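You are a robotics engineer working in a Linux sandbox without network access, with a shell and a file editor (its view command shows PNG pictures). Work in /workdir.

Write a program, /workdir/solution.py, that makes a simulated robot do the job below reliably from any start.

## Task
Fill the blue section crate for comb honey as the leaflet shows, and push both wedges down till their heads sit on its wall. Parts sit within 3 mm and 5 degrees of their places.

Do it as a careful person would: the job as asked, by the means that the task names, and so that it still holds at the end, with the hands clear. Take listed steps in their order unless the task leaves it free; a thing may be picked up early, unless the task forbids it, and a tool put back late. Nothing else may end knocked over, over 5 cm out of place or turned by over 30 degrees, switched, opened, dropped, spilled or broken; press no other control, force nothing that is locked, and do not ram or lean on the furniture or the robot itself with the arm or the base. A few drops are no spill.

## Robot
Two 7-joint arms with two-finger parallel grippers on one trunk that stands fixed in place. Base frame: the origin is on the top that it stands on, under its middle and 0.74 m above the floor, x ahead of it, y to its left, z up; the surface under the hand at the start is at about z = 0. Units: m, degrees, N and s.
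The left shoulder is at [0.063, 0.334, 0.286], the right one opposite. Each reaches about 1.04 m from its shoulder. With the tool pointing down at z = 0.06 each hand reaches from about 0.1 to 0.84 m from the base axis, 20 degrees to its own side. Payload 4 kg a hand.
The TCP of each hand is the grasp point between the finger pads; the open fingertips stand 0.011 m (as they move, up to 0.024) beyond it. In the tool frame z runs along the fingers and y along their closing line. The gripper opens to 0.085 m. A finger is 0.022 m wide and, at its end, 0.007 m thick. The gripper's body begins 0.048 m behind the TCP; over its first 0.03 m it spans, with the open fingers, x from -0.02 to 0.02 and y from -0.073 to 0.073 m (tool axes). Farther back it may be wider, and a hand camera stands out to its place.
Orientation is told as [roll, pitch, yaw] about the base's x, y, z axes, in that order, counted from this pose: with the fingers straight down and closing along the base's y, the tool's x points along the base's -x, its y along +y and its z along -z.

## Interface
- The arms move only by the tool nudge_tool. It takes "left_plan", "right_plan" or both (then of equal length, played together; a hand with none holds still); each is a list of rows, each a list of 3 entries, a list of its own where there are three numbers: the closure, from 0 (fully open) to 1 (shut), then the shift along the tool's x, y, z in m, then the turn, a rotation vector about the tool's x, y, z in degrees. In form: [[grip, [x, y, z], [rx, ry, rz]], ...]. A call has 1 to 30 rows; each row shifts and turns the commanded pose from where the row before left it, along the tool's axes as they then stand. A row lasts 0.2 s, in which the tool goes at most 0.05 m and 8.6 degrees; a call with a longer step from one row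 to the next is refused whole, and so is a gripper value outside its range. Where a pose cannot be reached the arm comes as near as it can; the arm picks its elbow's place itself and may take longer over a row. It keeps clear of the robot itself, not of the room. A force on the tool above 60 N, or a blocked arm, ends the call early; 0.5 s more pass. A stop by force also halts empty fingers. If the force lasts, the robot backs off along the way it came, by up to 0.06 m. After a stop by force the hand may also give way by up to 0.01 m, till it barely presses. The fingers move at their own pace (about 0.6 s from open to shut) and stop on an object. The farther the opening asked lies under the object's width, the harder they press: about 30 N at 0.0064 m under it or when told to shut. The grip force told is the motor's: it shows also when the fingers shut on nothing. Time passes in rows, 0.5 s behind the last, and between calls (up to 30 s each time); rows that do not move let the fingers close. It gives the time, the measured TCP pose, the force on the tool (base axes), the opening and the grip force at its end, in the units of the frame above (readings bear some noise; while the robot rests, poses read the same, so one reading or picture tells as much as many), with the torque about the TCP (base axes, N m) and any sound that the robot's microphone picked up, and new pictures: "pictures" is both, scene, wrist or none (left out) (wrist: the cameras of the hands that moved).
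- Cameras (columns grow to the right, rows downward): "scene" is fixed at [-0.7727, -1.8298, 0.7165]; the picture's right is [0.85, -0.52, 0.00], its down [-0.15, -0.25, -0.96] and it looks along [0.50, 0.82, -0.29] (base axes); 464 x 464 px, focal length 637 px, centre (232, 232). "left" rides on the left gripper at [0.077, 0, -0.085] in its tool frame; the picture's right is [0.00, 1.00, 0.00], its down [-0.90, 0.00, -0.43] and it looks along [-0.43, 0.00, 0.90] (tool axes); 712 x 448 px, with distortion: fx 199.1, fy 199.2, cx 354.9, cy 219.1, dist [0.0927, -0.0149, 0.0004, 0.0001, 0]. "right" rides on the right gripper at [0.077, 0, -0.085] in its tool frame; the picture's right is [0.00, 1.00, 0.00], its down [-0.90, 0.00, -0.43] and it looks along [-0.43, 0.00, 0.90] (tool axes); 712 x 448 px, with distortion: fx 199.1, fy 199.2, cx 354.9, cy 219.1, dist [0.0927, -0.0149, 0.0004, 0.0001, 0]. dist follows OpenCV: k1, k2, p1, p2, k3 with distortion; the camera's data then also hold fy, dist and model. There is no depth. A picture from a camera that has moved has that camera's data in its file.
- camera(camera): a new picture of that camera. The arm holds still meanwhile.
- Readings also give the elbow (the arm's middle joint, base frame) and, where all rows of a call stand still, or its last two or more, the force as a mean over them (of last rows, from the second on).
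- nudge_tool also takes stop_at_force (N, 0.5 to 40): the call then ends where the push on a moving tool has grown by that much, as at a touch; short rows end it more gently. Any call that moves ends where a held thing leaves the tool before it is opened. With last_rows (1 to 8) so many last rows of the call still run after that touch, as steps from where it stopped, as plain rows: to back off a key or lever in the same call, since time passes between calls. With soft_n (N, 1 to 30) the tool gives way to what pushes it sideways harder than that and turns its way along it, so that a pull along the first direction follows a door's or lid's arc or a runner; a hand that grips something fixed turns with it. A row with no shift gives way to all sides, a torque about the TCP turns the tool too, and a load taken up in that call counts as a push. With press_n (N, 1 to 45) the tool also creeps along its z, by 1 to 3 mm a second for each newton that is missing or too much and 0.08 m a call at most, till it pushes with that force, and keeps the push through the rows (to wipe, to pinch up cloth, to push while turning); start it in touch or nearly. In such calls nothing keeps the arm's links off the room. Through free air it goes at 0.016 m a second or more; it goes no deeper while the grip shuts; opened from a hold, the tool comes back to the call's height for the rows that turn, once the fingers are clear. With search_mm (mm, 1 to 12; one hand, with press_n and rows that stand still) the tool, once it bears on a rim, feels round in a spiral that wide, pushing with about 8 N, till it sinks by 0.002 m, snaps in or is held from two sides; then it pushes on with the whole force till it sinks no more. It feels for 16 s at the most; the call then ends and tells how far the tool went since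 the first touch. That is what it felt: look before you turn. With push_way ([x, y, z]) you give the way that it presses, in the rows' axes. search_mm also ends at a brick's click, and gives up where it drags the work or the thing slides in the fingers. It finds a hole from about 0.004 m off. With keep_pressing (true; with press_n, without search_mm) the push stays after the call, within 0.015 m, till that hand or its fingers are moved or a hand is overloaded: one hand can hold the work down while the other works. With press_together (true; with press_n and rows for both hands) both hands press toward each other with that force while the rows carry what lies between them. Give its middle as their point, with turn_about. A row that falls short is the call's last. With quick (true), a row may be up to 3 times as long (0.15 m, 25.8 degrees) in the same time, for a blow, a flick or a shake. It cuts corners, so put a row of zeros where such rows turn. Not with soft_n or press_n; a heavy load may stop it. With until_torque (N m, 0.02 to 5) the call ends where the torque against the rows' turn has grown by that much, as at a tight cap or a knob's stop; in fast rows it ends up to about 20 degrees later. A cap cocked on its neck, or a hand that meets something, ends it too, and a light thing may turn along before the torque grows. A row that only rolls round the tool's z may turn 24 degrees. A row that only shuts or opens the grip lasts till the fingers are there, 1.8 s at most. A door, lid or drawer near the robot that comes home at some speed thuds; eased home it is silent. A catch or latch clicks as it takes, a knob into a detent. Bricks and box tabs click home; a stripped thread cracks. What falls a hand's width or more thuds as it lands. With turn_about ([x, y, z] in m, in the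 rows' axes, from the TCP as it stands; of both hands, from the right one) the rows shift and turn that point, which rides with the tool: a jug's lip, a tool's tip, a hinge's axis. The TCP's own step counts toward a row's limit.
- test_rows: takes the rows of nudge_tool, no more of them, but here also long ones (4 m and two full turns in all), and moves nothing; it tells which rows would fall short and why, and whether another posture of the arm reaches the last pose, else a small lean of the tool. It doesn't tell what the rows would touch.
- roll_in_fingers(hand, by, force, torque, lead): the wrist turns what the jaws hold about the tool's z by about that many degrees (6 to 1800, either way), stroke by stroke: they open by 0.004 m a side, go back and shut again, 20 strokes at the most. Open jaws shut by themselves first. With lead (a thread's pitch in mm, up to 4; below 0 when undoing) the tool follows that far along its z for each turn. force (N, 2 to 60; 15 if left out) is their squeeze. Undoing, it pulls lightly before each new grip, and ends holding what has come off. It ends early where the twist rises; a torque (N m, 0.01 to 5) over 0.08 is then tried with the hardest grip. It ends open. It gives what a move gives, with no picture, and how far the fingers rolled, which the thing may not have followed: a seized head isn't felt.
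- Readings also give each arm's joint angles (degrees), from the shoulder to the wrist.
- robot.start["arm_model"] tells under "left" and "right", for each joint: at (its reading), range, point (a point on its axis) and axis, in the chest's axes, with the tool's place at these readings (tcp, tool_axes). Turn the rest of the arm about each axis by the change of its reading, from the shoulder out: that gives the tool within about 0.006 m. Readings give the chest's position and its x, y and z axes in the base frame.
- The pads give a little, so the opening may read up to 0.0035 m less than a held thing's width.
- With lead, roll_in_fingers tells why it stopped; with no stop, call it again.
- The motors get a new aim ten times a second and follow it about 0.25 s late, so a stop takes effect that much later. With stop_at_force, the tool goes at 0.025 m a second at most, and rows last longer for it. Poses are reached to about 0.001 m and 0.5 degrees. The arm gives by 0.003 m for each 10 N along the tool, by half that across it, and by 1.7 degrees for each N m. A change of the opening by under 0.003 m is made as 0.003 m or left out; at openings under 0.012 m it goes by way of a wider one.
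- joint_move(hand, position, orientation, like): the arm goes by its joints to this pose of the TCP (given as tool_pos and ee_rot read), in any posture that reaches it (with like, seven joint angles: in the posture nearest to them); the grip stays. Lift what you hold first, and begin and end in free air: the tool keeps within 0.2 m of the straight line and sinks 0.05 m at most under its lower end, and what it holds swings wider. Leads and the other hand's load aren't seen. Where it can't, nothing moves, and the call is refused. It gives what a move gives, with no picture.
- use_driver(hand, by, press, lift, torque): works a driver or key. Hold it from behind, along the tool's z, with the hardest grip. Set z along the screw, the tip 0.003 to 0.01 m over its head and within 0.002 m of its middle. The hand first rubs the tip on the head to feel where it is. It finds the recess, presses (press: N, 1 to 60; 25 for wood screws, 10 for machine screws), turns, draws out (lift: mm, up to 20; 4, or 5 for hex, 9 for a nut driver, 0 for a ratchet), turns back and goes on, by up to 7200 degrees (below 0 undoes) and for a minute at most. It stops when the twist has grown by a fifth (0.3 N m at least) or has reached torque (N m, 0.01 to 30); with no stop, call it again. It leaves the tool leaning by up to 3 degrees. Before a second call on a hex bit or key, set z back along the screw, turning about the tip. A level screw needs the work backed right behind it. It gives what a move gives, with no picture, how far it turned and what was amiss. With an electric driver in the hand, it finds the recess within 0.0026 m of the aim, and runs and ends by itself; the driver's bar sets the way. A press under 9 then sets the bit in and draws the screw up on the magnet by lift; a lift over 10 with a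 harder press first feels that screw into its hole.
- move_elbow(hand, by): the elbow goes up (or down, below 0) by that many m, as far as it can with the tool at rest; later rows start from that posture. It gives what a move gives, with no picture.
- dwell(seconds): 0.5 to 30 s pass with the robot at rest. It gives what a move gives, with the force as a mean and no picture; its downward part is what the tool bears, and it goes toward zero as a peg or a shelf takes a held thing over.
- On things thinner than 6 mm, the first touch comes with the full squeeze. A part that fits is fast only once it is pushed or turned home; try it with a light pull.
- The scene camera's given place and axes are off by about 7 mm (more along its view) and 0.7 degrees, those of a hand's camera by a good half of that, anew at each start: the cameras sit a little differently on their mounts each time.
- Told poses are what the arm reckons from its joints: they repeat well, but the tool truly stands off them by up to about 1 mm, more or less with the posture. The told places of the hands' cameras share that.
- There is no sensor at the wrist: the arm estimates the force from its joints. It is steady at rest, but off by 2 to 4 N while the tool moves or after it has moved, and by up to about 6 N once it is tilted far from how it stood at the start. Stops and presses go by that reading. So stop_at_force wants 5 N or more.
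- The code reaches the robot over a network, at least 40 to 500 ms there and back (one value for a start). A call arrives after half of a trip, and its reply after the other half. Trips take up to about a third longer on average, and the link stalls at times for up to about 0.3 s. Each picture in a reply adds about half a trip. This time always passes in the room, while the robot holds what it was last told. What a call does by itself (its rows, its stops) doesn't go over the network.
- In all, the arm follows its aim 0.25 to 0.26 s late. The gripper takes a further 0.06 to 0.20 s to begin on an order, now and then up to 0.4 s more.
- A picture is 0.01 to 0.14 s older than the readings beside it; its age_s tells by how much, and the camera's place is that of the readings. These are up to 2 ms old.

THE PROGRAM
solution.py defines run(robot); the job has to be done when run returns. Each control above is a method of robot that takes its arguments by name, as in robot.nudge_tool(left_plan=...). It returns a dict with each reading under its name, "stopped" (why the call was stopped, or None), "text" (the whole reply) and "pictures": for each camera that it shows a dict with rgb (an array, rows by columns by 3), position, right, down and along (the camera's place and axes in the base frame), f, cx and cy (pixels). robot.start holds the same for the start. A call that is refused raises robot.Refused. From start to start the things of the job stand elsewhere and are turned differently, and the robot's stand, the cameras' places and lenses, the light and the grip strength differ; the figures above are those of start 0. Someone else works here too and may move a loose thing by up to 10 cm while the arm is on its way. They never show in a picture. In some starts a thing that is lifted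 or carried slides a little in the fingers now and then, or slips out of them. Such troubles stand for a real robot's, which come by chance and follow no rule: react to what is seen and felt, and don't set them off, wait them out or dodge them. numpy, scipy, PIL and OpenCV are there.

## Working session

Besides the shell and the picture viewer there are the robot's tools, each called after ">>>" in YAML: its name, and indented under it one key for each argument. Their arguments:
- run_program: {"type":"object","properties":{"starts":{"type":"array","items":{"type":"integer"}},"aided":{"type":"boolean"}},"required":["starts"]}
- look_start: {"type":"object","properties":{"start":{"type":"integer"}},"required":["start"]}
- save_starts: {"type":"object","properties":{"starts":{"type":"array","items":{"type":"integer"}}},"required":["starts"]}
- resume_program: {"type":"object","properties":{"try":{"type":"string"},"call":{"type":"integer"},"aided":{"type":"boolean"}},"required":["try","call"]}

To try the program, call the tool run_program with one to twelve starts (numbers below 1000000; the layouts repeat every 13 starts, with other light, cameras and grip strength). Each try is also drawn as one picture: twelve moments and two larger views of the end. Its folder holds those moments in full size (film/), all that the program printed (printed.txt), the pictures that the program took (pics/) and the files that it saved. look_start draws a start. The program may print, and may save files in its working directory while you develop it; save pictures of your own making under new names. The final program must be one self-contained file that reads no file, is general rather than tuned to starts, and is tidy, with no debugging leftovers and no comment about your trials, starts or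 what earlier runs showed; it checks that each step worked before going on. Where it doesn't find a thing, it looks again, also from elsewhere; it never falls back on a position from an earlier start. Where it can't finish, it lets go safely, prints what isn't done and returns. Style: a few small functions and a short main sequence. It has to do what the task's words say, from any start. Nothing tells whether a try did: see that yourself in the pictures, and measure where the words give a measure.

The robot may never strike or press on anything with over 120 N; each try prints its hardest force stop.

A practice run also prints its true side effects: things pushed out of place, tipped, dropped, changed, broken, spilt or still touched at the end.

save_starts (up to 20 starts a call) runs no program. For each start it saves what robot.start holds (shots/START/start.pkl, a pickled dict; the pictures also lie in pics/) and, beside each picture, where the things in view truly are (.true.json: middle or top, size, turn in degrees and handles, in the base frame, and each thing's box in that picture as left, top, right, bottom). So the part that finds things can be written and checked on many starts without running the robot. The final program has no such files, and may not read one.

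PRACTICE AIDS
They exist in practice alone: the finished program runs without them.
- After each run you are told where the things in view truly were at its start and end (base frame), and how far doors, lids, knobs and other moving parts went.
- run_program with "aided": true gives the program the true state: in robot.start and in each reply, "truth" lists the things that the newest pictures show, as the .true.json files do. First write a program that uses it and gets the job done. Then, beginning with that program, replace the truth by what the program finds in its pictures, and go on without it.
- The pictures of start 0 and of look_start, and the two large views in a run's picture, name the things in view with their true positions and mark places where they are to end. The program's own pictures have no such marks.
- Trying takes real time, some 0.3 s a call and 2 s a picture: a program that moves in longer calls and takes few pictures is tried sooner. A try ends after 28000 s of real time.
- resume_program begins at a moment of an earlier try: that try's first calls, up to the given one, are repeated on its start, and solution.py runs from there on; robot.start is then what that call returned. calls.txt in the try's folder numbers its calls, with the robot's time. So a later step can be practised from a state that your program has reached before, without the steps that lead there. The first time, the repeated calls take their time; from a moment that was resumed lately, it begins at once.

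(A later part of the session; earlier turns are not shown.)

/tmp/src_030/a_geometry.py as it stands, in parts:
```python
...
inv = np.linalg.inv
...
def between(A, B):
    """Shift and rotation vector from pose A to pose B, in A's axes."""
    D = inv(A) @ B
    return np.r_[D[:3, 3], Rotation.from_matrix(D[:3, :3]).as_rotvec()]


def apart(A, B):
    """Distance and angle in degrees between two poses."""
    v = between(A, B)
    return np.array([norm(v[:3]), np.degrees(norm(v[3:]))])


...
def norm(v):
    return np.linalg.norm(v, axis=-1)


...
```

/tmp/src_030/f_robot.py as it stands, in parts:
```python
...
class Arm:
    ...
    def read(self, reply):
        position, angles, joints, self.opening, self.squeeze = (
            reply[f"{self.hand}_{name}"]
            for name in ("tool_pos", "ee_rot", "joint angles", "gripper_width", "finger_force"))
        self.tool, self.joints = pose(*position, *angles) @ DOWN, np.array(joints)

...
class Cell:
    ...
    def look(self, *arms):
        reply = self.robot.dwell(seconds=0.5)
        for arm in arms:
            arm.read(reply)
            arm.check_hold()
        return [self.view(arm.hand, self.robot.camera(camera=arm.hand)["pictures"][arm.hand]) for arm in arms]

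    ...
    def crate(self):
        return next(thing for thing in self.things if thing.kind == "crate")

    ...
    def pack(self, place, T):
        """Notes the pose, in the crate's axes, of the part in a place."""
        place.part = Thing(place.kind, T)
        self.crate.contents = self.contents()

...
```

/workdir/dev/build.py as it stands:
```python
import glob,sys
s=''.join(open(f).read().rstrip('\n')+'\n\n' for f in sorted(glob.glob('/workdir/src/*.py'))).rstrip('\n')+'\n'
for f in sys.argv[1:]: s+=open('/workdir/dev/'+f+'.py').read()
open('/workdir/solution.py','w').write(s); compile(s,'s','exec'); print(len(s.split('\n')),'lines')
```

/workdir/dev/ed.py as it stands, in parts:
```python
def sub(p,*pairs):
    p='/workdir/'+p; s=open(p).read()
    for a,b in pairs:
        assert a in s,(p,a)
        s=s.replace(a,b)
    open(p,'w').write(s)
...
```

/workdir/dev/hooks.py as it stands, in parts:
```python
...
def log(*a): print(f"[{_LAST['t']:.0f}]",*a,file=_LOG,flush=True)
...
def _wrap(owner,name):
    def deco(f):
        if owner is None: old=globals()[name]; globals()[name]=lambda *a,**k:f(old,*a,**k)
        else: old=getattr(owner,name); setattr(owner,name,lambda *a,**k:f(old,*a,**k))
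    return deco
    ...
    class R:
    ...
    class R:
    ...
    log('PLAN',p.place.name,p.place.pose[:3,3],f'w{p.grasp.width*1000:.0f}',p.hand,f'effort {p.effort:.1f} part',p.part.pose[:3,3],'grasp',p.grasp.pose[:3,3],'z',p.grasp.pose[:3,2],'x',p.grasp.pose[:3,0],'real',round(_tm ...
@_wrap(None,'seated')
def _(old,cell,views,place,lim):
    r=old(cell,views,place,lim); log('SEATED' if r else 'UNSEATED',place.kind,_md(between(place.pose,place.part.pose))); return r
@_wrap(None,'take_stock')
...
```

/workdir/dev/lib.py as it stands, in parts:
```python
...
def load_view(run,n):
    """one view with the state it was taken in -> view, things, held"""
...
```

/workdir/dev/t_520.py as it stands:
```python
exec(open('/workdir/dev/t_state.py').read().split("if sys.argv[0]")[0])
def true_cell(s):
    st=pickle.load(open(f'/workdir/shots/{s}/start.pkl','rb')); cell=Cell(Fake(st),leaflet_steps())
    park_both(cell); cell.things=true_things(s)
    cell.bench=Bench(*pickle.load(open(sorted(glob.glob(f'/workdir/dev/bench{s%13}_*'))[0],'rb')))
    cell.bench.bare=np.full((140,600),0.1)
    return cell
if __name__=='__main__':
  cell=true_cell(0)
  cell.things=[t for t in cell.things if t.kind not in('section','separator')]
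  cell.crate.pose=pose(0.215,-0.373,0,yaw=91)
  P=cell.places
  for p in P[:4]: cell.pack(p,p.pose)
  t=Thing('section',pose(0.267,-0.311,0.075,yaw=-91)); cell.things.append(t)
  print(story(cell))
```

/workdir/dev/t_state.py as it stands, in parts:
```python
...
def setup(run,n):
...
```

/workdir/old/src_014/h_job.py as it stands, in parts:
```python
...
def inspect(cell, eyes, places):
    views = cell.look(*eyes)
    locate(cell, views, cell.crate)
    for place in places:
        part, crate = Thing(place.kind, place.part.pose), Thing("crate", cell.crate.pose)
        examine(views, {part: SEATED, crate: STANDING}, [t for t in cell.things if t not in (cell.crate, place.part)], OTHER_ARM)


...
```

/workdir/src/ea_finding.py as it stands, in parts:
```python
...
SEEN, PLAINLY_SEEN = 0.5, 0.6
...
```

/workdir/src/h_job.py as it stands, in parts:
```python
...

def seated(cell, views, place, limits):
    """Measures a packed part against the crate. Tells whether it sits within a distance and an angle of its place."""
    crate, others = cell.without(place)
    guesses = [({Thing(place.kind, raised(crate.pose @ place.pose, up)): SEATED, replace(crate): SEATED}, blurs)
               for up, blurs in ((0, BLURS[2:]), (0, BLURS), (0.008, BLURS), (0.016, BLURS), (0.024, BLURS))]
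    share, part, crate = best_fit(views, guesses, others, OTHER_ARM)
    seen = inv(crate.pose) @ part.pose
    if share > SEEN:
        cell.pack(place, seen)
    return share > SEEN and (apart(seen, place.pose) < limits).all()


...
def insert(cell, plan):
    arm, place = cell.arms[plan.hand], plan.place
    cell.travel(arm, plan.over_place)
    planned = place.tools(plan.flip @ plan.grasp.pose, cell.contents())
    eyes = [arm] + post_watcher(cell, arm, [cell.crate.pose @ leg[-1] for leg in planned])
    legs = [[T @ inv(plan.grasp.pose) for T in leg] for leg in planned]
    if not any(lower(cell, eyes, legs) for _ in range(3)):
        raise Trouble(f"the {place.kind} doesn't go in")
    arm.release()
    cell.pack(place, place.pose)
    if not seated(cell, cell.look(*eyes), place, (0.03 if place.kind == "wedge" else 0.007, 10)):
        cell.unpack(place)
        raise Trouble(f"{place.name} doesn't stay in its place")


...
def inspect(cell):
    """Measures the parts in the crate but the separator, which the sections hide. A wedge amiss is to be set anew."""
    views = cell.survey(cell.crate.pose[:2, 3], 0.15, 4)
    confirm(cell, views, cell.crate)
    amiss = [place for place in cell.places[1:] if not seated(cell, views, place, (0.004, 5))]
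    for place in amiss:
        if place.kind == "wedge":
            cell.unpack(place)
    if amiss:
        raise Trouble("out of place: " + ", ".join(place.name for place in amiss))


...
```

```bash
cd /workdir; cat > /tmp/e4.py <<'EOF'
exec(open('/workdir/dev/ed.py').read())
sub('src/h_job.py',
('''def seated(cell, views, place, limits):
    """Measures a packed part against the crate. Tells whether it sits within a distance and an angle of its place."""
''','''def measure(cell, views, place):
    """Measures a packed part against the crate. Tells by what distance and angle it is off its place."""
'''),
('''    seen = inv(crate.pose) @ part.pose
    if share > SEEN:
        cell.pack(place, seen)
    return share > SEEN and (apart(seen, place.pose) < limits).all()
''','''    if share <= SEEN:
        return np.full(2, np.inf)
    cell.pack(place, inv(crate.pose) @ part.pose)
    return apart(place.part.pose, place.pose)
'''),
('''    if not seated(cell, cell.look(*eyes), place, (0.03 if place.kind == "wedge" else 0.007, 10)):
''','''    views = cell.look(*eyes)
    for pushed in cell.places:
        if pushed.part and pushed.kind == "section" and apart(pushed.part.pose, pushed.pose)[0] > 0.005:
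            measure(cell, views, pushed)
    if (measure(cell, views, place) > (0.03 if place.kind == "wedge" else 0.007, 10)).any():
'''),
('if not seated(cell, views, place, (0.004, 5))]','if (measure(cell, views, place) > (0.004, 5)).any()]'))
sub('dev/hooks.py',("""@_wrap(None,'seated')
def _(old,cell,views,place,lim):
    r=old(cell,views,place,lim); log('SEATED' if r else 'UNSEATED'""","""@_wrap(None,'measure')
def _(old,cell,views,place):
    r=old(cell,views,place); log('SEATED' if r[0]<(0.03 if place.kind=='wedge' else 0.007) and r[1]<10 else 'UNSEATED'"""))
EOF
python /tmp/e4.py; for r in 031_start50 031_start44 031_start51; do echo $r; grep -B1 -E "SEATED|COUNTED" runs/$r/log.txt | grep -v "^--" | cut -c1-90 | head -16; done
```

```text
031_start50
[137]   v28+ sep 0.74 at -0.2 11.2 13.5 -0.2 -0.0 0.1 moved -0.1 0.3 0.3 -0.2 -0.0 0.1 | c
[137] SEATED separator -0.2 0.2 0.0 -0.2 -0.0 0.1
[278]   near crate section 40.6 36.4 4.2 -0.2 -0.1 0.2
[278] COUNTED IN a section of the back row -13.9 -0.6 -0.8 -0.2 -0.1 0.2
[346]   v63+ sec 0.82 at -54.7 36.6 4.5 0.2 0.1 0.3 moved -0.2 -0.5 -0.9 0.1 0.1 0.3 | cra
[346] SEATED section -0.2 -0.4 -0.5 0.2 0.1 0.3
[521]   near crate section 42.7 -23.5 4.4 -0.2 0.0 179.5
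[521] COUNTED IN a section of the front row -11.8 -8.5 -0.6 -0.0 -0.1 -0.5
[583]   v102+ sec 0.73 at -55.3 -15.1 4.4 -0.1 0.0 -0.3 moved -0.7 -0.1 -0.3 -0.1 0.0 -0.3
[583] SEATED section -0.8 -0.1 -0.6 -0.1 0.0 -0.3
[983]   v172+ fol 0.78 at 0.3 -44.0 4.7 -0.2 0.0 0.3 moved 0.5 0.1 -0.1 -0.1 -0.0 0.2 | cr
[983] SEATED follower 0.4 0.0 -0.3 -0.2 0.0 0.3
[1044]   v184+ wed 0.77 at 64.8 -58.7 22.9 0.1 0.0 0.0 moved -0.4 0.6 -0.1 0.0 -0.0 -0.0 |
[1044] SEATED wedge -0.2 0.8 -0.1 0.1 0.0 0.0
[1217]   near crate wedge -64.6 -58.2 22.5 0.9 -0.4 -0.2
[1217] COUNTED IN a wedge 0.4 1.3 -0.5 0.9 -0.4 -0.2
031_start44
[255]   near crate separator -1.0 9.9 13.9 -0.2 -0.0 0.1
[255] COUNTED IN the separator -1.0 -1.1 0.4 -0.2 -0.0 0.1
[454]   v60+ sec 0.73 at 54.3 36.7 5.0 0.1 -0.0 -0.3 moved -0.1 -0.4 -0.4 -0.0 0.1 -0.4 | 
[454] SEATED section -0.2 -0.3 0.0 0.0 -0.0 -0.3
[523]   v76+ sec 0.75 at -54.4 36.8 4.8 0.2 0.2 -0.0 moved 0.3 -0.0 -0.5 0.0 0.1 -0.1 | cr
[523] SEATED section 0.1 -0.2 -0.1 0.2 0.2 -0.0
[674]   near crate section 50.6 -26.3 4.2 0.1 -0.3 -179.6
[674] COUNTED IN a section of the front row -3.9 -11.3 -0.8 -0.2 -0.0 0.4
[743]   v115+ sec 0.74 at -54.2 -15.1 4.2 0.2 0.1 0.5 moved 0.4 -0.3 -0.5 0.3 0.0 0.5 | cr
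[743] SEATED section 0.3 -0.1 -0.8 0.2 0.1 0.5
[987]   v161+ fol 0.72 at 0.6 -44.0 5.1 0.1 -0.0 0.0 moved 0.9 0.1 0.3 0.0 -0.0 0.1 | cra 
[987] SEATED follower 0.7 0.0 0.1 0.1 0.0 0.1
[1063]   v175+ wed 0.71 at 63.8 -59.5 23.2 -0.0 -0.2 0.0 moved -0.8 0.4 -0.1 0.0 -0.0 0.1 
[1063] SEATED wedge -1.2 0.1 0.2 -0.0 -0.2 0.1
031_start51
[322]   v46+ sep 0.69 at 0.1 10.5 14.2 0.1 0.0 0.0 moved 0.1 -0.6 0.7 0.1 -0.0 0.0 | cra 0
[322] SEATED separator 0.1 -0.4 0.7 0.1 0.0 0.0
[677]   v92+ sec 0.73 at 54.7 37.1 5.4 0.1 -0.1 -0.1 moved 0.6 -0.1 0.2 0.0 0.0 -0.4 | cra
[677] SEATED section 0.2 0.1 0.4 0.1 -0.1 -0.1
[763]   v110+ sec 0.68 at -53.8 36.7 5.3 0.2 0.1 -0.0 moved 0.6 -0.5 0.1 0.1 0.0 0.0 | cra
[763] SEATED section 0.7 -0.4 0.3 0.2 0.1 -0.0
[939]   near crate section 41.9 -20.6 5.2 -0.0 -0.1 3.7
[939] COUNTED IN a section of the front row -12.6 -5.6 0.2 -0.0 -0.1 3.7
[1013]   v147+ sec 0.78 at -55.3 -14.9 4.7 0.1 0.1 -0.1 moved -0.9 0.1 -0.2 0.1 -0.0 -0.2 
[1013] SEATED section -0.8 0.1 -0.3 0.1 0.1 -0.1
[1240]   v181+ fol 0.76 at 0.2 -44.3 5.1 0.1 -0.0 -0.0 moved 0.1 -0.5 0.3 0.1 -0.0 0.0 | c
[1240] SEATED follower 0.2 -0.3 0.1 0.1 -0.0 -0.0
[1485]   v212+ wed 0.39 at -65.4 -57.1 49.4 0.2 -0.1 0.0 moved -0.5 2.3 2.5 -0.0 -0.0 -0.2
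[1485] UNSEATED wedge 0.0 0.0 0.0 0.0 0.0 0.0
[1631]   v233+ wed 0.79 at -65.4 -59.1 22.8 0.0 -0.1 0.4 moved -0.5 0.6 -0.1 0.0 0.0 0.5 |
[1631] SEATED wedge -0.4 0.4 -0.2 0.0 -0.1 0.4
```

```bash
cd /workdir; cat > /tmp/t50.py <<'EOF'
exec(open('/workdir/dev/t_state.py').read().split("if sys.argv[0]")[0])
md=lambda v:' '.join(f'{x:.1f}' for x in np.r_[v[:3]*1000,np.degrees(v[3:])])
for a in sys.argv[1:]:
    run,n=a.split(':'); n=int(n); run='031_start'+run; cell=setup(run,n+1); V=[load_view(run,k)[0] for k in (n,n+1)]
    for p in cell.places:
        if p.part and p.kind=='section' and apart(p.part.pose,p.pose)[0]>0.005:
            b=md(between(p.pose,p.part.pose)); r=measure(cell,V,p); print(a,p.name,b,'->',md(between(p.pose,p.part.pose)),r)
EOF
OMP_NUM_THREADS=1 python /tmp/t50.py 50:63 50:102 44:115 51:147 50:172 44:161 51:181
```

```text
50:63 a section of the back row -13.9 -0.6 -0.8 -0.2 -0.1 0.2 -> 1.2 0.5 -0.4 0.1 -0.1 -0.4 [0.001 0.399]
50:102 a section of the back row -13.9 -0.6 -0.8 -0.2 -0.1 0.2 -> 1.3 -0.1 -0.6 0.1 0.1 0.2 [0.001 0.296]
50:102 a section of the front row -11.8 -8.5 -0.6 -0.0 -0.1 -0.5 -> 1.1 -7.6 -0.4 0.1 0.0 0.6 [0.008 0.619]
44:115 a section of the front row -3.9 -11.3 -0.8 -0.2 -0.0 0.4 -> 0.6 -10.6 0.0 -0.1 0.0 -0.3 [0.011 0.352]
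51:147 a section of the front row -12.6 -5.6 0.2 -0.0 -0.1 3.7 -> 1.1 -5.1 -0.5 0.2 0.1 -0.2 [0.005 0.325]
50:172 a section of the back row -13.9 -0.6 -0.8 -0.2 -0.1 0.2 -> -1.4 -0.1 -0.5 0.1 -0.0 0.0 [0.001 0.09 ]
50:172 a section of the front row -11.8 -8.5 -0.6 -0.0 -0.1 -0.5 -> -0.1 0.1 -0.6 0.1 -0.0 -0.1 [0.001 0.109]
44:161 a section of the front row -3.9 -11.3 -0.8 -0.2 -0.0 0.4 -> -0.4 0.0 -0.2 0.1 -0.1 -0.0 [0.    0.153]
51:181 a section of the front row -12.6 -5.6 0.2 -0.0 -0.1 3.7 -> 0.6 -0.5 -0.2 -0.1 0.0 -0.1 [0.001 0.154]
```

```bash
cd /workdir; python dev/build.py && python dev/lint.py; awk 'length>120' solution.py | head; cp solution.py /tmp/solution_032.py; rm -rf /tmp/src_032; cp -r src /tmp/src_032; head -20 dev/replay.py
```

```text
1907 lines
unused top ['run']
unused methods []
unused attrs set()
turned undefined {'angles'}
tumbles long 30
route long 50
__init__ long 28
way long 28
way unused {'packed', 'side'}
# views from the pictures of a plain run; calibrates as the program does
exec(open('/workdir/dev/t_520.py').read().split("if __name__")[0])
class Run:
    def __init__(s,run):
        s.run=run; s.names=sorted((f.split('/')[-1][:-4] for f in glob.glob(f'/workdir/runs/{run}/pics/*.png')),key=lambda x:int(x.split('_')[0]))
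        n=[0,1,2,3,4,5,6,20,8,9,10,11,12][start_of(run)%13]; s.cell=true_cell(n)
        st=pickle.load(open(f'/workdir/shots/{n}/start.pkl','rb'))
        s.told={h:inv(pose(*st[h+'_tool_pos'],*st[h+'_ee_rot'])@DOWN)@told_frame(st['pictures'][h]) for h in HANDS}
        s.cams={h:Camera(s.pic('000_'+h),told_frame(s.pic('000_'+h))@inv(s.told[h])) for h in HANDS}
        V=[s.view(x) for x in s.names[:12] if 'scene' not in x]
        for c in s.cams.values(): calibrate(c,V); balance(c,V,s.cell.bench)
        s.first=V
    def pic(s,name):
        p=json.load(open(f'/workdir/runs/{s.run}/pics/{name}.json')); p['rgb']=cv2.imread(f'/workdir/runs/{s.run}/pics/{name}.png')[...,::-1].copy(); return p
    def view(s,name,opening=0.085):
        hand=name.split('_')[1]; p=s.pic(name); tool=told_frame(p)@inv(s.told[hand])
        park=posture(other(hand),lookout(other(hand),90,0.3,0,0.34))[0]
        arms={hand:NS(camera=s.cams[hand],tool=tool,joints=posture(hand,tool)[0],opening=opening),other(hand):NS(tool=links(other(hand),park)[2][0],joints=park,opening=0.085)}
        return Cell.view(NS(arms=arms),hand,p)
    def views(s,a,b): return [s.view(x) for x in s.names if a<=int(x.split('_')[0])<=b]
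```

>>> run_program:
  starts: [700,701,702,703,704,705,706,707,708,710]

```text
start 700: the program ran to its end; ended at 738 s after 430 calls; force stops 0; side effects: none; picture: runs/032_start700/film.png
truly, at the start (base frame, m): section crate middle [0.223, 0.246, 0.038], turned 87.0 degrees; slotted separator middle [0.238, 0.569, 0.047], turned 105.0 degrees; honey section middle [0.396, 0.171, 0.054], turned 99.0 degrees; honey section middle [0.229, 0.026, 0.054], turned 105.0 degrees; honey section middle [0.389, 0.331, 0.054], turned 22.0 degrees; honey section middle [0.077, 0.192, 0.054], turned -54.0 degrees; follower board middle [0.19, 0.556, 0.078], turned 105.0 degrees; wedge middle [0.344, 0.434, 0.051], turned 89.0 degrees; wedge middle [0.345, 0.504, 0.051], turned 89.0 degrees; wedge rack middle [0.347, 0.469, 0.03], turned 89.0 degrees; board rack middle [0.214, 0.563, 0.021], turned 105.0 degrees; scrap tray middle [0.275, -0.305, 0.015], turned 90.0 degrees
truly, at the end (base frame, m): section crate middle [0.225, 0.245, 0.038], turned 87.0 degrees; slotted separator middle [0.214, 0.246, 0.051], turned -93.0 degrees; honey section middle [0.237, 0.19, 0.059], turned 87.0 degrees; honey section middle [0.185, 0.193, 0.059], turned 87.0 degrees; honey section middle [0.191, 0.302, 0.059], turned 87.0 degrees; honey section middle [0.242, 0.299, 0.059], turned -93.0 degrees; follower board middle [0.269, 0.243, 0.073], turned -93.0 degrees; wedge middle [0.281, 0.177, 0.064], turned 87.0 degrees; wedge middle [0.287, 0.307, 0.064], turned 87.0 degrees; board rack middle [0.214, 0.563, 0.021], turned 105.0 degrees; new disc middle [0.205, -0.775, 0.009], turned 160.0 degrees
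truly, parts that move: yellow fittings box lid turns from 90 (shut) to 0 (open) degrees: 0 at the start, 0 to 0 on the way, 0 at the end; yellow fittings box lid flap turns from 90 (shut) to 0 (open) degrees: 0 at the start, 0 to 0 on the way, 0 at the end
The crate is filled and wedged.

start 701: the program ran to its end; ended at 845 s after 481 calls; force stops 0; side effects: none; picture: runs/032_start701/film.png
truly, at the start (base frame, m): section crate middle [0.275, -0.481, 0.038], turned -177.0 degrees; slotted separator middle [0.199, -0.71, 0.047], turned -63.0 degrees; honey section middle [0.004, -0.205, 0.054], turned -132.0 degrees; honey section middle [0.032, -0.501, 0.054], turned -33.0 degrees; honey section middle [0.132, -0.161, 0.054], turned -102.0 degrees; honey section middle [0.238, -0.29, 0.054], turned -116.0 degrees; follower board middle [0.244, -0.687, 0.078], turned -63.0 degrees; wedge middle [0.053, -0.675, 0.051], turned -93.0 degrees; wedge middle [0.049, -0.745, 0.051], turned -93.0 degrees; wedge rack middle [0.049, -0.71, 0.03], turned -93.0 degrees; board rack middle [0.222, -0.698, 0.021], turned -63.0 degrees; yellow fittings box lid flap middle [0.165, -1.065, 0.002], turned to 0.0 degrees (shut 90.0, open 0.0); section crate leaflet middle [0.514, -0.385, 0.133], turned -87.0 degrees
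truly, at the end (base frame, m): section crate middle [0.276, -0.479, 0.038], turned -177.0 degrees; slotted separator middle [0.277, -0.49, 0.051], turned 3.0 degrees; honey section middle [0.221, -0.468, 0.059], turned -177.0 degrees; honey section middle [0.224, -0.519, 0.059], turned 3.0 degrees; honey section middle [0.33, -0.461, 0.059], turned -177.0 degrees; honey section middle [0.333, -0.512, 0.059], turned -177.0 degrees; follower board middle [0.274, -0.435, 0.073], turned 3.0 degrees; wedge middle [0.208, -0.423, 0.064], turned -177.0 degrees; wedge middle [0.338, -0.416, 0.064], turned -176.0 degrees; wedge rack middle [0.049, -0.709, 0.03], turned -93.0 degrees; board rack middle [0.222, -0.698, 0.021], turned -63.0 degrees
truly, parts that move: yellow fittings box lid flap turns from 90 (shut) to 0 (open) degrees: 0 at the start, 0 to 0 on the way, 0 at the end; yellow fittings box right lid wing turns from 90 (shut) to 0 (open) degrees: 0 at the start, 0 to 0 on the way, 0 at the end; yellow fittings box lid turns from 90 (shut) to 0 (open) degrees: 0 at the start, 0 to 0 on the way, 0 at the end; yellow fittings box left lid wing turns from 90 (shut) to 0 (open) degrees: 0 at the start, 0 to 0 on the way, 0 at the end
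The crate is filled and wedged.

start 702: the program ran to its end; ended at 896 s after 447 calls; force stops 0; side effects: none; picture: runs/032_start702/film.png
truly, at the start (base frame, m): section crate middle [0.216, -0.371, 0.038], turned 90.0 degrees; slotted separator middle [0.238, -0.698, 0.047], turned -80.0 degrees; honey section middle [0.01, -0.211, 0.054], turned -78.0 degrees; honey section middle [0.094, -0.151, 0.054], turned -90.0 degrees; honey section middle [0.192, -0.138, 0.054], turned -95.0 degrees; honey section middle [0.284, -0.156, 0.054], turned -74.0 degrees; follower board middle [0.287, -0.689, 0.078], turned -80.0 degrees; wedge middle [0.123, -0.543, 0.051], turned -93.0 degrees; wedge middle [0.118, -0.612, 0.051], turned -93.0 degrees; section crate leaflet middle [0.483, -0.357, 0.133], turned -82.0 degrees; wedge rack middle [0.119, -0.577, 0.03], turned -93.0 degrees; board rack middle [0.263, -0.693, 0.021], turned -80.0 degrees
truly, at the end (base frame, m): section crate middle [0.216, -0.374, 0.038], turned 91.0 degrees; slotted separator middle [0.205, -0.374, 0.051], turned -89.0 degrees; honey section middle [0.18, -0.43, 0.059], turned 91.0 degrees; honey section middle [0.23, -0.32, 0.059], turned -89.0 degrees; honey section middle [0.178, -0.321, 0.059], turned -89.0 degrees; honey section middle [0.232, -0.429, 0.059], turned -89.0 degrees; follower board middle [0.26, -0.373, 0.073], turned -89.0 degrees; wedge middle [0.274, -0.308, 0.064], turned 91.0 degrees; wedge middle [0.277, -0.438, 0.064], turned 91.0 degrees; wedge rack middle [0.119, -0.577, 0.03], turned -94.0 degrees; board rack middle [0.263, -0.693, 0.021], turned -80.0 degrees
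truly, parts that move: yellow fittings box right lid wing turns from 90 (shut) to 0 (open) degrees: 0 at the start, 0 to 0 on the way, 0 at the end; yellow fittings box lid turns from 90 (shut) to 0 (open) degrees: 0 at the start, 0 to 0 on the way, 0 at the end; yellow fittings box lid flap turns from 90 (shut) to 0 (open) degrees: 0 at the start, 0 to 0 on the way, 0 at the end
The crate is filled and wedged.

start 703: the program ran to its end; ended at 1053 s after 458 calls; force stops 0; side effects: none; picture: runs/032_start703/film.png
truly, at the start (base frame, m): section crate middle [0.162, 0.058, 0.038], turned -90.0 degrees; slotted separator middle [0.18, -0.211, 0.047], turned -74.0 degrees; honey section middle [0.217, 0.392, 0.054], turned 63.0 degrees; honey section middle [0.04, 0.224, 0.054], turned -6.0 degrees; honey section middle [0.23, 0.269, 0.054], turned 8.0 degrees; honey section middle [-0.001, 0.095, 0.054], turned -6.0 degrees; follower board middle [0.229, -0.198, 0.078], turned -74.0 degrees; wedge middle [0.028, -0.147, 0.051], turned -112.0 degrees; wedge middle [0.002, -0.212, 0.051], turned -112.0 degrees; section crate leaflet middle [0.424, 0.104, 0.133], turned -85.0 degrees; board rack middle [0.205, -0.204, 0.021], turned -74.0 degrees
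truly, at the end (base frame, m): section crate middle [0.162, 0.057, 0.038], turned -90.0 degrees; slotted separator middle [0.173, 0.057, 0.051], turned 90.0 degrees; honey section middle [0.148, 0.002, 0.059], turned -90.0 degrees; honey section middle [0.199, 0.113, 0.059], turned 90.0 degrees; honey section middle [0.148, 0.112, 0.059], turned 90.0 degrees; honey section middle [0.199, 0.002, 0.059], turned 90.0 degrees; follower board middle [0.119, 0.057, 0.073], turned -90.0 degrees; wedge middle [0.103, -0.007, 0.064], turned -90.0 degrees; wedge middle [0.103, 0.122, 0.064], turned -90.0 degrees; scrap tray middle [0.075, 0.655, 0.015], turned -90.0 degrees; yellow fittings box left lid wing middle [0.014, -0.652, 0.002], turned to 0.0 degrees (shut 90.0, open 0.0); yellow fittings box lid middle [0.115, -0.655, 0.002], turned to 0.0 degrees (shut 90.0, open 0.0); yellow fittings box lid flap middle [0.115, -0.565, 0.002], turned to 0.0 degrees (shut 90.0, open 0.0); yellow fittings box back wall middle [0.115, -0.751, 0.002], turned to -0.0 degrees (shut 90.0, open 0.0); yellow fittings box left back ear middle [0.004, -0.751, 0.002], turned to 0.0 degrees (shut 90.0, open 0.0); yellow fittings box right lid wing middle [0.215, -0.652, 0.002], turned to 0.0 degrees (shut 90.0, open 0.0)
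truly, parts that move: yellow fittings box lid flap turns from 90 (shut) to 0 (open) degrees: 0 at the start, 0 to 0 on the way, 0 at the end; yellow fittings box left lid wing turns from 90 (shut) to 0 (open) degrees: 0 at the start, 0 to 0 on the way, 0 at the end; yellow fittings box lid turns from 90 (shut) to 0 (open) degrees: 0 at the start, 0 to 0 on the way, 0 at the end; yellow fittings box back wall turns from 90 (shut) to 0 (open) degrees: -0 at the start, -0 to -0 on the way, -0 at the end; yellow fittings box left back ear turns from 90 (shut) to 0 (open) degrees: 0 at the start, 0 to 0 on the way, 0 at the end; yellow fittings box right lid wing turns from 90 (shut) to 0 (open) degrees: 0 at the start, 0 to 0 on the way, 0 at the end; yellow fittings box right back ear turns from 90 (shut) to 0 (open) degrees: 0 at the start, 0 to 0 on the way, 0 at the end; yellow fittings box left side turns from 90 (shut) to 0 (open) degrees: 0 at the start, 0 to 0 on the way, 0 at the end
The crate is filled and wedged.

start 704: the program ran to its end; ended at 820 s after 443 calls; force stops 0; side effects: none; picture: runs/032_start704/film.png
truly, at the start (base frame, m): section crate middle [0.215, 0.462, 0.038], turned 91.0 degrees; slotted separator middle [0.178, 0.804, 0.047], turned 86.0 degrees; honey section middle [0.344, 0.485, 0.054], turned -107.0 degrees; honey section middle [0.35, 0.272, 0.054], turned -47.0 degrees; honey section middle [0.196, 0.231, 0.054], turned 89.0 degrees; honey section middle [0.054, 0.167, 0.054], turned -30.0 degrees; follower board middle [0.128, 0.807, 0.078], turned 86.0 degrees; wedge middle [0.366, 0.649, 0.051], turned 86.0 degrees; wedge middle [0.371, 0.718, 0.051], turned 86.0 degrees; wedge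 rack middle [0.371, 0.683, 0.03], turned 86.0 degrees; scrap tray middle [0.275, -0.105, 0.015], turned 90.0 degrees
truly, at the end (base frame, m): section crate middle [0.215, 0.462, 0.038], turned 90.0 degrees; slotted separator middle [0.204, 0.461, 0.051], turned 90.0 degrees; honey section middle [0.178, 0.515, 0.059], turned -90.0 degrees; honey section middle [0.229, 0.517, 0.059], turned -90.0 degrees; honey section middle [0.23, 0.407, 0.059], turned 90.0 degrees; honey section middle [0.179, 0.406, 0.059], turned 90.0 degrees; follower board middle [0.26, 0.462, 0.073], turned 90.0 degrees; wedge middle [0.275, 0.396, 0.064], turned 90.0 degrees; wedge middle [0.274, 0.527, 0.064], turned 90.0 degrees; section crate leaflet middle [-0.068, 0.608, 0.133], turned 96.0 degrees; new disc middle [0.205, -0.575, 0.009], turned 160.0 degrees; board rack middle [0.153, 0.805, 0.021], turned 86.0 degrees; cracked disc middle [0.335, -0.575, 0.009], turned 50.0 degrees; wedge rack middle [0.37, 0.683, 0.03], turned 86.0 degrees
truly, parts that move: yellow fittings box lid flap turns from 90 (shut) to 0 (open) degrees: 0 at the start, 0 to 0 on the way, 0 at the end; yellow fittings box right lid wing turns from 90 (shut) to 0 (open) degrees: 0 at the start, 0 to 0 on the way, 0 at the end; yellow fittings box lid turns from 90 (shut) to 0 (open) degrees: 0 at the start, 0 to 0 on the way, 0 at the end; yellow fittings box left lid wing turns from 90 (shut) to 0 (open) degrees: 0 at the start, 0 to 0 on the way, 0 at the end
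The crate is filled and wedged.

start 705: the program ran to its end; ended at 730 s after 456 calls; force stops 0; side effects: none; picture: runs/032_start705/film.png
truly, at the start (base frame, m): section crate middle [0.201, -0.294, 0.038], turned 88.0 degrees; slotted separator middle [0.228, -0.003, 0.047], turned 81.0 degrees; honey section middle [0.108, -0.637, 0.054], turned -72.0 degrees; honey section middle [0.293, -0.519, 0.054], turned 173.0 degrees; honey section middle [0.373, -0.312, 0.054], turned 42.0 degrees; honey section middle [0.049, -0.482, 0.054], turned -82.0 degrees; follower board middle [0.178, 0.005, 0.078], turned 81.0 degrees; wedge middle [0.373, -0.078, 0.051], turned 91.0 degrees; wedge middle [0.372, -0.008, 0.051], turned 91.0 degrees; wedge rack middle [0.375, -0.043, 0.03], turned 91.0 degrees; board rack middle [0.203, 0.001, 0.021], turned 81.0 degrees
truly, at the end (base frame, m): section crate middle [0.201, -0.293, 0.038], turned 88.0 degrees; slotted separator middle [0.19, -0.292, 0.051], turned 88.0 degrees; honey section middle [0.218, -0.239, 0.059], turned 88.0 degrees; honey section middle [0.163, -0.346, 0.059], turned 88.0 degrees; honey section middle [0.214, -0.348, 0.059], turned 88.0 degrees; honey section middle [0.167, -0.236, 0.059], turned 88.0 degrees; follower board middle [0.245, -0.294, 0.073], turned 88.0 degrees; wedge middle [0.263, -0.231, 0.064], turned 88.0 degrees; wedge middle [0.258, -0.36, 0.064], turned 88.0 degrees; fittings box leaflet middle [-0.094, 0.55, 0.133], turned 90.0 degrees; yellow fittings box right lid wing middle [0.135, 0.402, 0.002], turned to 0.0 degrees (shut 90.0, open 0.0); section crate leaflet middle [-0.113, -0.347, 0.133], turned 89.0 degrees
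truly, parts that move: yellow fittings box left back ear turns from 90 (shut) to 0 (open) degrees: 0 at the start, 0 to 0 on the way, 0 at the end; yellow fittings box left side turns from 90 (shut) to 0 (open) degrees: 0 at the start, 0 to 0 on the way, 0 at the end; yellow fittings box left lid wing turns from 90 (shut) to 0 (open) degrees: 0 at the start, 0 to 0 on the way, 0 at the end; yellow fittings box back wall turns from 90 (shut) to 0 (open) degrees: -0 at the start, -0 to -0 on the way, -0 at the end; yellow fittings box lid turns from 90 (shut) to 0 (open) degrees: 0 at the start, 0 to 0 on the way, 0 at the end; yellow fittings box right side turns from 90 (shut) to 0 (open) degrees: 0 at the start, 0 to 0 on the way, 0 at the end; yellow fittings box right front ear turns from 90 (shut) to 0 (open) degrees: -0 at the start, -0 to -0 on the way, -0 at the end; yellow fittings box right back ear turns from 90 (shut) to 0 (open) degrees: 0 at the start, 0 to 0 on the way, 0 at the end
The crate is filled and wedged.

start 706: the program ran to its end; ended at 1019 s after 551 calls; force stops 0; side effects: none; picture: runs/032_start706/film.png
truly, at the start (base frame, m): section crate middle [0.207, -0.338, 0.038], turned 93.0 degrees; slotted separator middle [0.18, -0.062, 0.047], turned 71.0 degrees; honey section middle [0.372, -0.55, 0.054], turned 75.0 degrees; honey section middle [0.362, -0.285, 0.054], turned -43.0 degrees; honey section middle [0.21, -0.562, 0.054], turned 3.0 degrees; honey section middle [0.067, -0.468, 0.054], turned 73.0 degrees; follower board middle [0.132, -0.046, 0.078], turned 71.0 degrees; wedge middle [0.319, -0.106, 0.051], turned 58.0 degrees; wedge middle [0.355, -0.046, 0.051], turned 58.0 degrees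; wedge rack middle [0.339, -0.077, 0.03], turned 58.0 degrees; board rack middle [0.156, -0.054, 0.021], turned 71.0 degrees
truly, at the end (base frame, m): section crate middle [0.21, -0.337, 0.038], turned 93.0 degrees; slotted separator middle [0.199, -0.337, 0.051], turned 93.0 degrees; honey section middle [0.227, -0.391, 0.059], turned 93.0 degrees; honey section middle [0.222, -0.283, 0.059], turned -87.0 degrees; honey section middle [0.17, -0.284, 0.059], turned 93.0 degrees; honey section middle [0.175, -0.392, 0.059], turned 92.0 degrees; follower board middle [0.254, -0.335, 0.073], turned 93.0 degrees; wedge middle [0.266, -0.269, 0.064], turned 93.0 degrees; wedge middle [0.272, -0.4, 0.064], turned 93.0 degrees; section crate leaflet middle [-0.109, -0.33, 0.133], turned 88.0 degrees; yellow fittings box lid middle [0.235, 0.405, 0.002], turned to 0.0 degrees (shut 90.0, open 0.0)
truly, parts that move: yellow fittings box left lid wing turns from 90 (shut) to 0 (open) degrees: 0 at the start, 0 to 0 on the way, 0 at the end; yellow fittings box lid turns from 90 (shut) to 0 (open) degrees: 0 at the start, 0 to 0 on the way, 0 at the end; yellow fittings box right side turns from 90 (shut) to 0 (open) degrees: 0 at the start, 0 to 0 on the way, 0 at the end; yellow fittings box right front ear turns from 90 (shut) to 0 (open) degrees: -0 at the start, -0 to -0 on the way, -0 at the end; yellow fittings box right back ear turns from 90 (shut) to 0 (open) degrees: 0 at the start, 0 to 0 on the way, 0 at the end; yellow fittings box front wall turns from 90 (shut) to 0 (open) degrees: -0 at the start, -0 to -0 on the way, -0 at the end; yellow fittings box wall top turns from 90 (shut) to 0 (open) degrees: -0 at the start, -0 to -0 on the way, -0 at the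 end; yellow fittings box left back ear turns from 90 (shut) to 0 (open) degrees: 0 at the start, 0 to 0 on the way, 0 at the end
Trouble: the separator slipped out
Trouble: a wedge doesn't stay in its place
The crate is filled and wedged.

start 707: the program ran to its end; ended at 737 s after 435 calls; force stops 0; side effects: none; picture: runs/032_start707/film.png
truly, at the start (base frame, m): section crate middle [0.587, 0.178, 0.038], turned 44.0 degrees; slotted separator middle [0.628, 0.498, 0.047], turned 59.0 degrees; honey section middle [0.418, -0.05, 0.054], turned 71.0 degrees; honey section middle [0.351, 0.063, 0.054], turned -137.0 degrees; honey section middle [0.385, 0.25, 0.054], turned 70.0 degrees; honey section middle [0.508, 0.347, 0.054], turned 131.0 degrees; follower board middle [0.585, 0.523, 0.078], turned 59.0 degrees; wedge middle [0.635, 0.372, 0.051], turned 30.0 degrees; wedge middle [0.696, 0.408, 0.051], turned 30.0 degrees; section crate leaflet middle [0.332, 0.579, 0.133], turned 47.0 degrees; board rack middle [0.606, 0.51, 0.021], turned 59.0 degrees; wedge rack middle [0.667, 0.388, 0.03], turned 30.0 degrees
truly, at the end (base frame, m): section crate middle [0.587, 0.179, 0.038], turned 44.0 degrees; slotted separator middle [0.58, 0.187, 0.051], turned 44.0 degrees; honey section middle [0.637, 0.207, 0.059], turned 44.0 degrees; honey section middle [0.602, 0.243, 0.059], turned -136.0 degrees; honey section middle [0.522, 0.168, 0.059], turned 44.0 degrees; honey section middle [0.558, 0.131, 0.059], turned 44.0 degrees; follower board middle [0.618, 0.148, 0.073], turned 44.0 degrees; wedge middle [0.581, 0.091, 0.064], turned 44.0 degrees; wedge middle [0.675, 0.181, 0.064], turned 43.0 degrees; section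 crate leaflet middle [0.332, 0.579, 0.133], turned 47.0 degrees; cracked disc middle [-0.17, -0.573, 0.009], turned 5.0 degrees; board rack middle [0.607, 0.51, 0.021], turned 59.0 degrees
truly, parts that move: yellow fittings box lid flap turns from 90 (shut) to 0 (open) degrees: 0 at the start, 0 to 0 on the way, 0 at the end; yellow fittings box right lid wing turns from 90 (shut) to 0 (open) degrees: 0 at the start, 0 to 0 on the way, 0 at the end; yellow fittings box lid turns from 90 (shut) to 0 (open) degrees: 0 at the start, 0 to 0 on the way, 0 at the end
The crate is filled and wedged.

start 708: the program ran to its end; ended at 785 s after 437 calls; force stops 0; side effects: none; picture: runs/032_start708/film.png
truly, at the start (base frame, m): section crate middle [0.267, 0.078, 0.038], turned 112.0 degrees; slotted separator middle [0.261, -0.186, 0.047], turned -105.0 degrees; honey section middle [0.087, 0.209, 0.054], turned 35.0 degrees; honey section middle [0.062, 0.108, 0.054], turned -170.0 degrees; honey section middle [0.191, 0.349, 0.054], turned -53.0 degrees; honey section middle [0.323, 0.332, 0.054], turned -155.0 degrees; follower board middle [0.309, -0.199, 0.078], turned -105.0 degrees; wedge middle [0.105, 0.013, 0.051], turned -96.0 degrees; wedge middle [0.099, -0.057, 0.051], turned -96.0 degrees; section crate leaflet middle [0.52, 0.054, 0.133], turned -89.0 degrees; board rack middle [0.285, -0.193, 0.021], turned -105.0 degrees; wedge rack middle [0.1, -0.022, 0.03], turned -96.0 degrees
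truly, at the end (base frame, m): section crate middle [0.268, 0.077, 0.038], turned 112.0 degrees; slotted separator middle [0.258, 0.073, 0.051], turned -68.0 degrees; honey section middle [0.255, 0.012, 0.059], turned -68.0 degrees; honey section middle [0.214, 0.113, 0.059], turned 112.0 degrees; honey section middle [0.261, 0.133, 0.059], turned -68.0 degrees; honey section middle [0.302, 0.031, 0.059], turned 112.0 degrees; follower board middle [0.309, 0.093, 0.073], turned -68.0 degrees; wedge middle [0.299, 0.16, 0.064], turned 112.0 degrees; wedge middle [0.348, 0.038, 0.064], turned 111.0 degrees; yellow fittings box left lid wing middle [0.064, -0.602, 0.002], turned to 0.0 degrees (shut 90.0, open 0.0); yellow fittings box left back ear middle [0.054, -0.702, 0.002], turned to 0.0 degrees (shut 90.0, open 0.0); scrap tray middle [0.125, 0.705, 0.015], turned -90.0 degrees; yellow fittings box lid middle [0.165, -0.605, 0.002], turned to 0.0 degrees (shut 90.0, open 0.0); yellow fittings box back wall middle [0.165, -0.701, 0.002], turned to -0.0 degrees (shut 90.0, open 0.0); yellow fittings box lid flap middle [0.165, -0.515, 0.002], turned to 0.0 degrees (shut 90.0, open 0.0); yellow fittings box left side middle [0.054, -0.802, 0.002], turned to 0.0 degrees (shut 90.0, open 0.0)
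truly, parts that move: yellow fittings box right lid wing turns from 90 (shut) to 0 (open) degrees: 0 at the start, 0 to 0 on the way, 0 at the end; yellow fittings box lid flap turns from 90 (shut) to 0 (open) degrees: 0 at the start, 0 to 0 on the way, 0 at the end; yellow fittings box lid turns from 90 (shut) to 0 (open) degrees: 0 at the start, 0 to 0 on the way, 0 at the end; yellow fittings box left lid wing turns from 90 (shut) to 0 (open) degrees: 0 at the start, 0 to 0 on the way, 0 at the end; yellow fittings box left back ear turns from 90 (shut) to 0 (open) degrees: 0 at the start, 0 to 0 on the way, 0 at the end; yellow fittings box back wall turns from 90 (shut) to 0 (open) degrees: -0 at the start, -0 to -0 on the way, -0 at the end; yellow fittings box left side turns from 90 (shut) to 0 (open) degrees: 0 at the start, 0 to 0 on the way, 0 at the end; yellow fittings box right back ear turns from 90 (shut) to 0 (open) degrees: 0 at the start, 0 to 0 on the way, 0 at the end
The crate is filled and wedged.

start 710: the program ran to its end; ended at 905 s after 454 calls; force stops 0; side effects: none; picture: runs/032_start710/film.png
truly, at the start (base frame, m): section crate middle [0.167, 0.547, 0.038], turned 86.0 degrees; slotted separator middle [0.137, 0.801, 0.047], turned 90.0 degrees; honey section middle [0.326, 0.46, 0.054], turned -67.0 degrees; honey section middle [0.255, 0.283, 0.054], turned 81.0 degrees; honey section middle [0.013, 0.204, 0.054], turned 90.0 degrees; honey section middle [0.009, 0.49, 0.054], turned 91.0 degrees; follower board middle [0.087, 0.801, 0.078], turned 90.0 degrees; wedge middle [0.339, 0.685, 0.051], turned 90.0 degrees; wedge middle [0.34, 0.755, 0.051], turned 90.0 degrees; scrap tray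 middle [0.225, -0.055, 0.015], turned 90.0 degrees; board rack middle [0.112, 0.801, 0.021], turned 90.0 degrees; wedge rack middle [0.341, 0.72, 0.03], turned 90.0 degrees; section crate leaflet middle [-0.159, 0.593, 0.133], turned 88.0 degrees
truly, at the end (base frame, m): section crate middle [0.167, 0.549, 0.038], turned 85.0 degrees; slotted separator middle [0.156, 0.55, 0.051], turned 85.0 degrees; honey section middle [0.185, 0.602, 0.059], turned -95.0 degrees; honey section middle [0.177, 0.493, 0.059], turned 85.0 degrees; honey section middle [0.134, 0.607, 0.059], turned -95.0 degrees; honey section middle [0.125, 0.498, 0.059], turned 85.0 degrees; follower board middle [0.211, 0.545, 0.073], turned 86.0 degrees; wedge middle [0.221, 0.478, 0.064], turned 86.0 degrees; wedge middle [0.231, 0.609, 0.064], turned 85.0 degrees; section crate leaflet middle [-0.159, 0.593, 0.133], turned 88.0 degrees; new disc middle [0.155, -0.525, 0.009], turned 160.0 degrees; board rack middle [0.112, 0.801, 0.021], turned 91.0 degrees; cracked disc middle [0.285, -0.525, 0.009], turned 50.0 degrees; wedge rack middle [0.341, 0.72, 0.03], turned 90.0 degrees
truly, parts that move: yellow fittings box lid flap turns from 90 (shut) to 0 (open) degrees: 0 at the start, 0 to 0 on the way, 0 at the end; yellow fittings box lid turns from 90 (shut) to 0 (open) degrees: 0 at the start, 0 to 0 on the way, 0 at the end
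The crate is filled and wedged.
```

```bash
cd /workdir; ls runs/032_start706; cat > /tmp/chk.py <<'EOF'
import numpy as np
E={700:"0.225 0.245 87|0.214 0.246|0.237 0.19,0.185 0.193,0.191 0.302,0.242 0.299|0.269 0.243|0.281 0.177,0.287 0.307",
701:"0.276 -0.479 -177|0.277 -0.49|0.221 -0.468,0.224 -0.519,0.33 -0.461,0.333 -0.512|0.274 -0.435|0.208 -0.423,0.338 -0.416",
702:"0.216 -0.374 91|0.205 -0.374|0.18 -0.43,0.23 -0.32,0.178 -0.321,0.232 -0.429|0.26 -0.373|0.274 -0.308,0.277 -0.438",
703:"0.162 0.057 -90|0.173 0.057|0.148 0.002,0.199 0.113,0.148 0.112,0.199 0.002|0.119 0.057|0.103 -0.007,0.103 0.122",
704:"0.215 0.462 90|0.204 0.461|0.178 0.515,0.229 0.517,0.23 0.407,0.179 0.406|0.26 0.462|0.275 0.396,0.274 0.527",
705:"0.201 -0.293 88|0.19 -0.292|0.218 -0.239,0.163 -0.346,0.214 -0.348,0.167 -0.236|0.245 -0.294|0.263 -0.231,0.258 -0.36",
706:"0.21 -0.337 93|0.199 -0.337|0.227 -0.391,0.222 -0.283,0.17 -0.284,0.175 -0.392|0.254 -0.335|0.266 -0.269,0.272 -0.4",
707:"0.587 0.179 44|0.58 0.187|0.637 0.207,0.602 0.243,0.522 0.168,0.558 0.131|0.618 0.148|0.581 0.091,0.675 0.181",
708:"0.268 0.077 112|0.258 0.073|0.255 0.012,0.214 0.113,0.261 0.133,0.302 0.031|0.309 0.093|0.299 0.16,0.348 0.038",
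710:"0.167 0.549 85|0.156 0.55|0.185 0.602,0.177 0.493,0.134 0.607,0.125 0.498|0.211 0.545|0.221 0.478,0.231 0.609"}
P=[[(0,11)],[(x,y) for x in(-54.5,54.5) for y in(37,-15)],[(0,-44)],[(-65,-59.5),(65,-59.5)]]
for s,e in E.items():
    c,*g=e.split('|'); x,y,a=map(float,c.split()); a=np.radians(a); R=np.array([[np.cos(a),np.sin(a)],[-np.sin(a),np.cos(a)]])
    print(s,[round(max(np.linalg.norm(R@(np.array(q.split(),float)-(x,y))*1000-p,axis=1).min() for q in k.split(',')),1).item() for k,p in zip(g,map(np.array,P))])
EOF
python /tmp/chk.py
```

```text
calls.txt
film
film.png
pics
printed.txt
solution.py
700 [0.4, 0.9, 0.3, 0.8]
701 [0.4, 1.3, 0.3, 0.3]
702 [0.2, 0.9, 0.2, 0.4]
703 [0.0, 1.5, 1.0, 1.1]
704 [1.0, 1.8, 1.0, 1.1]
705 [0.6, 1.6, 0.5, 0.9]
706 [0.6, 1.6, 0.3, 1.5]
707 [0.6, 1.6, 0.8, 0.6]
708 [0.2, 1.1, 0.5, 1.1]
710 [0.1, 1.7, 0.2, 1.1]
```

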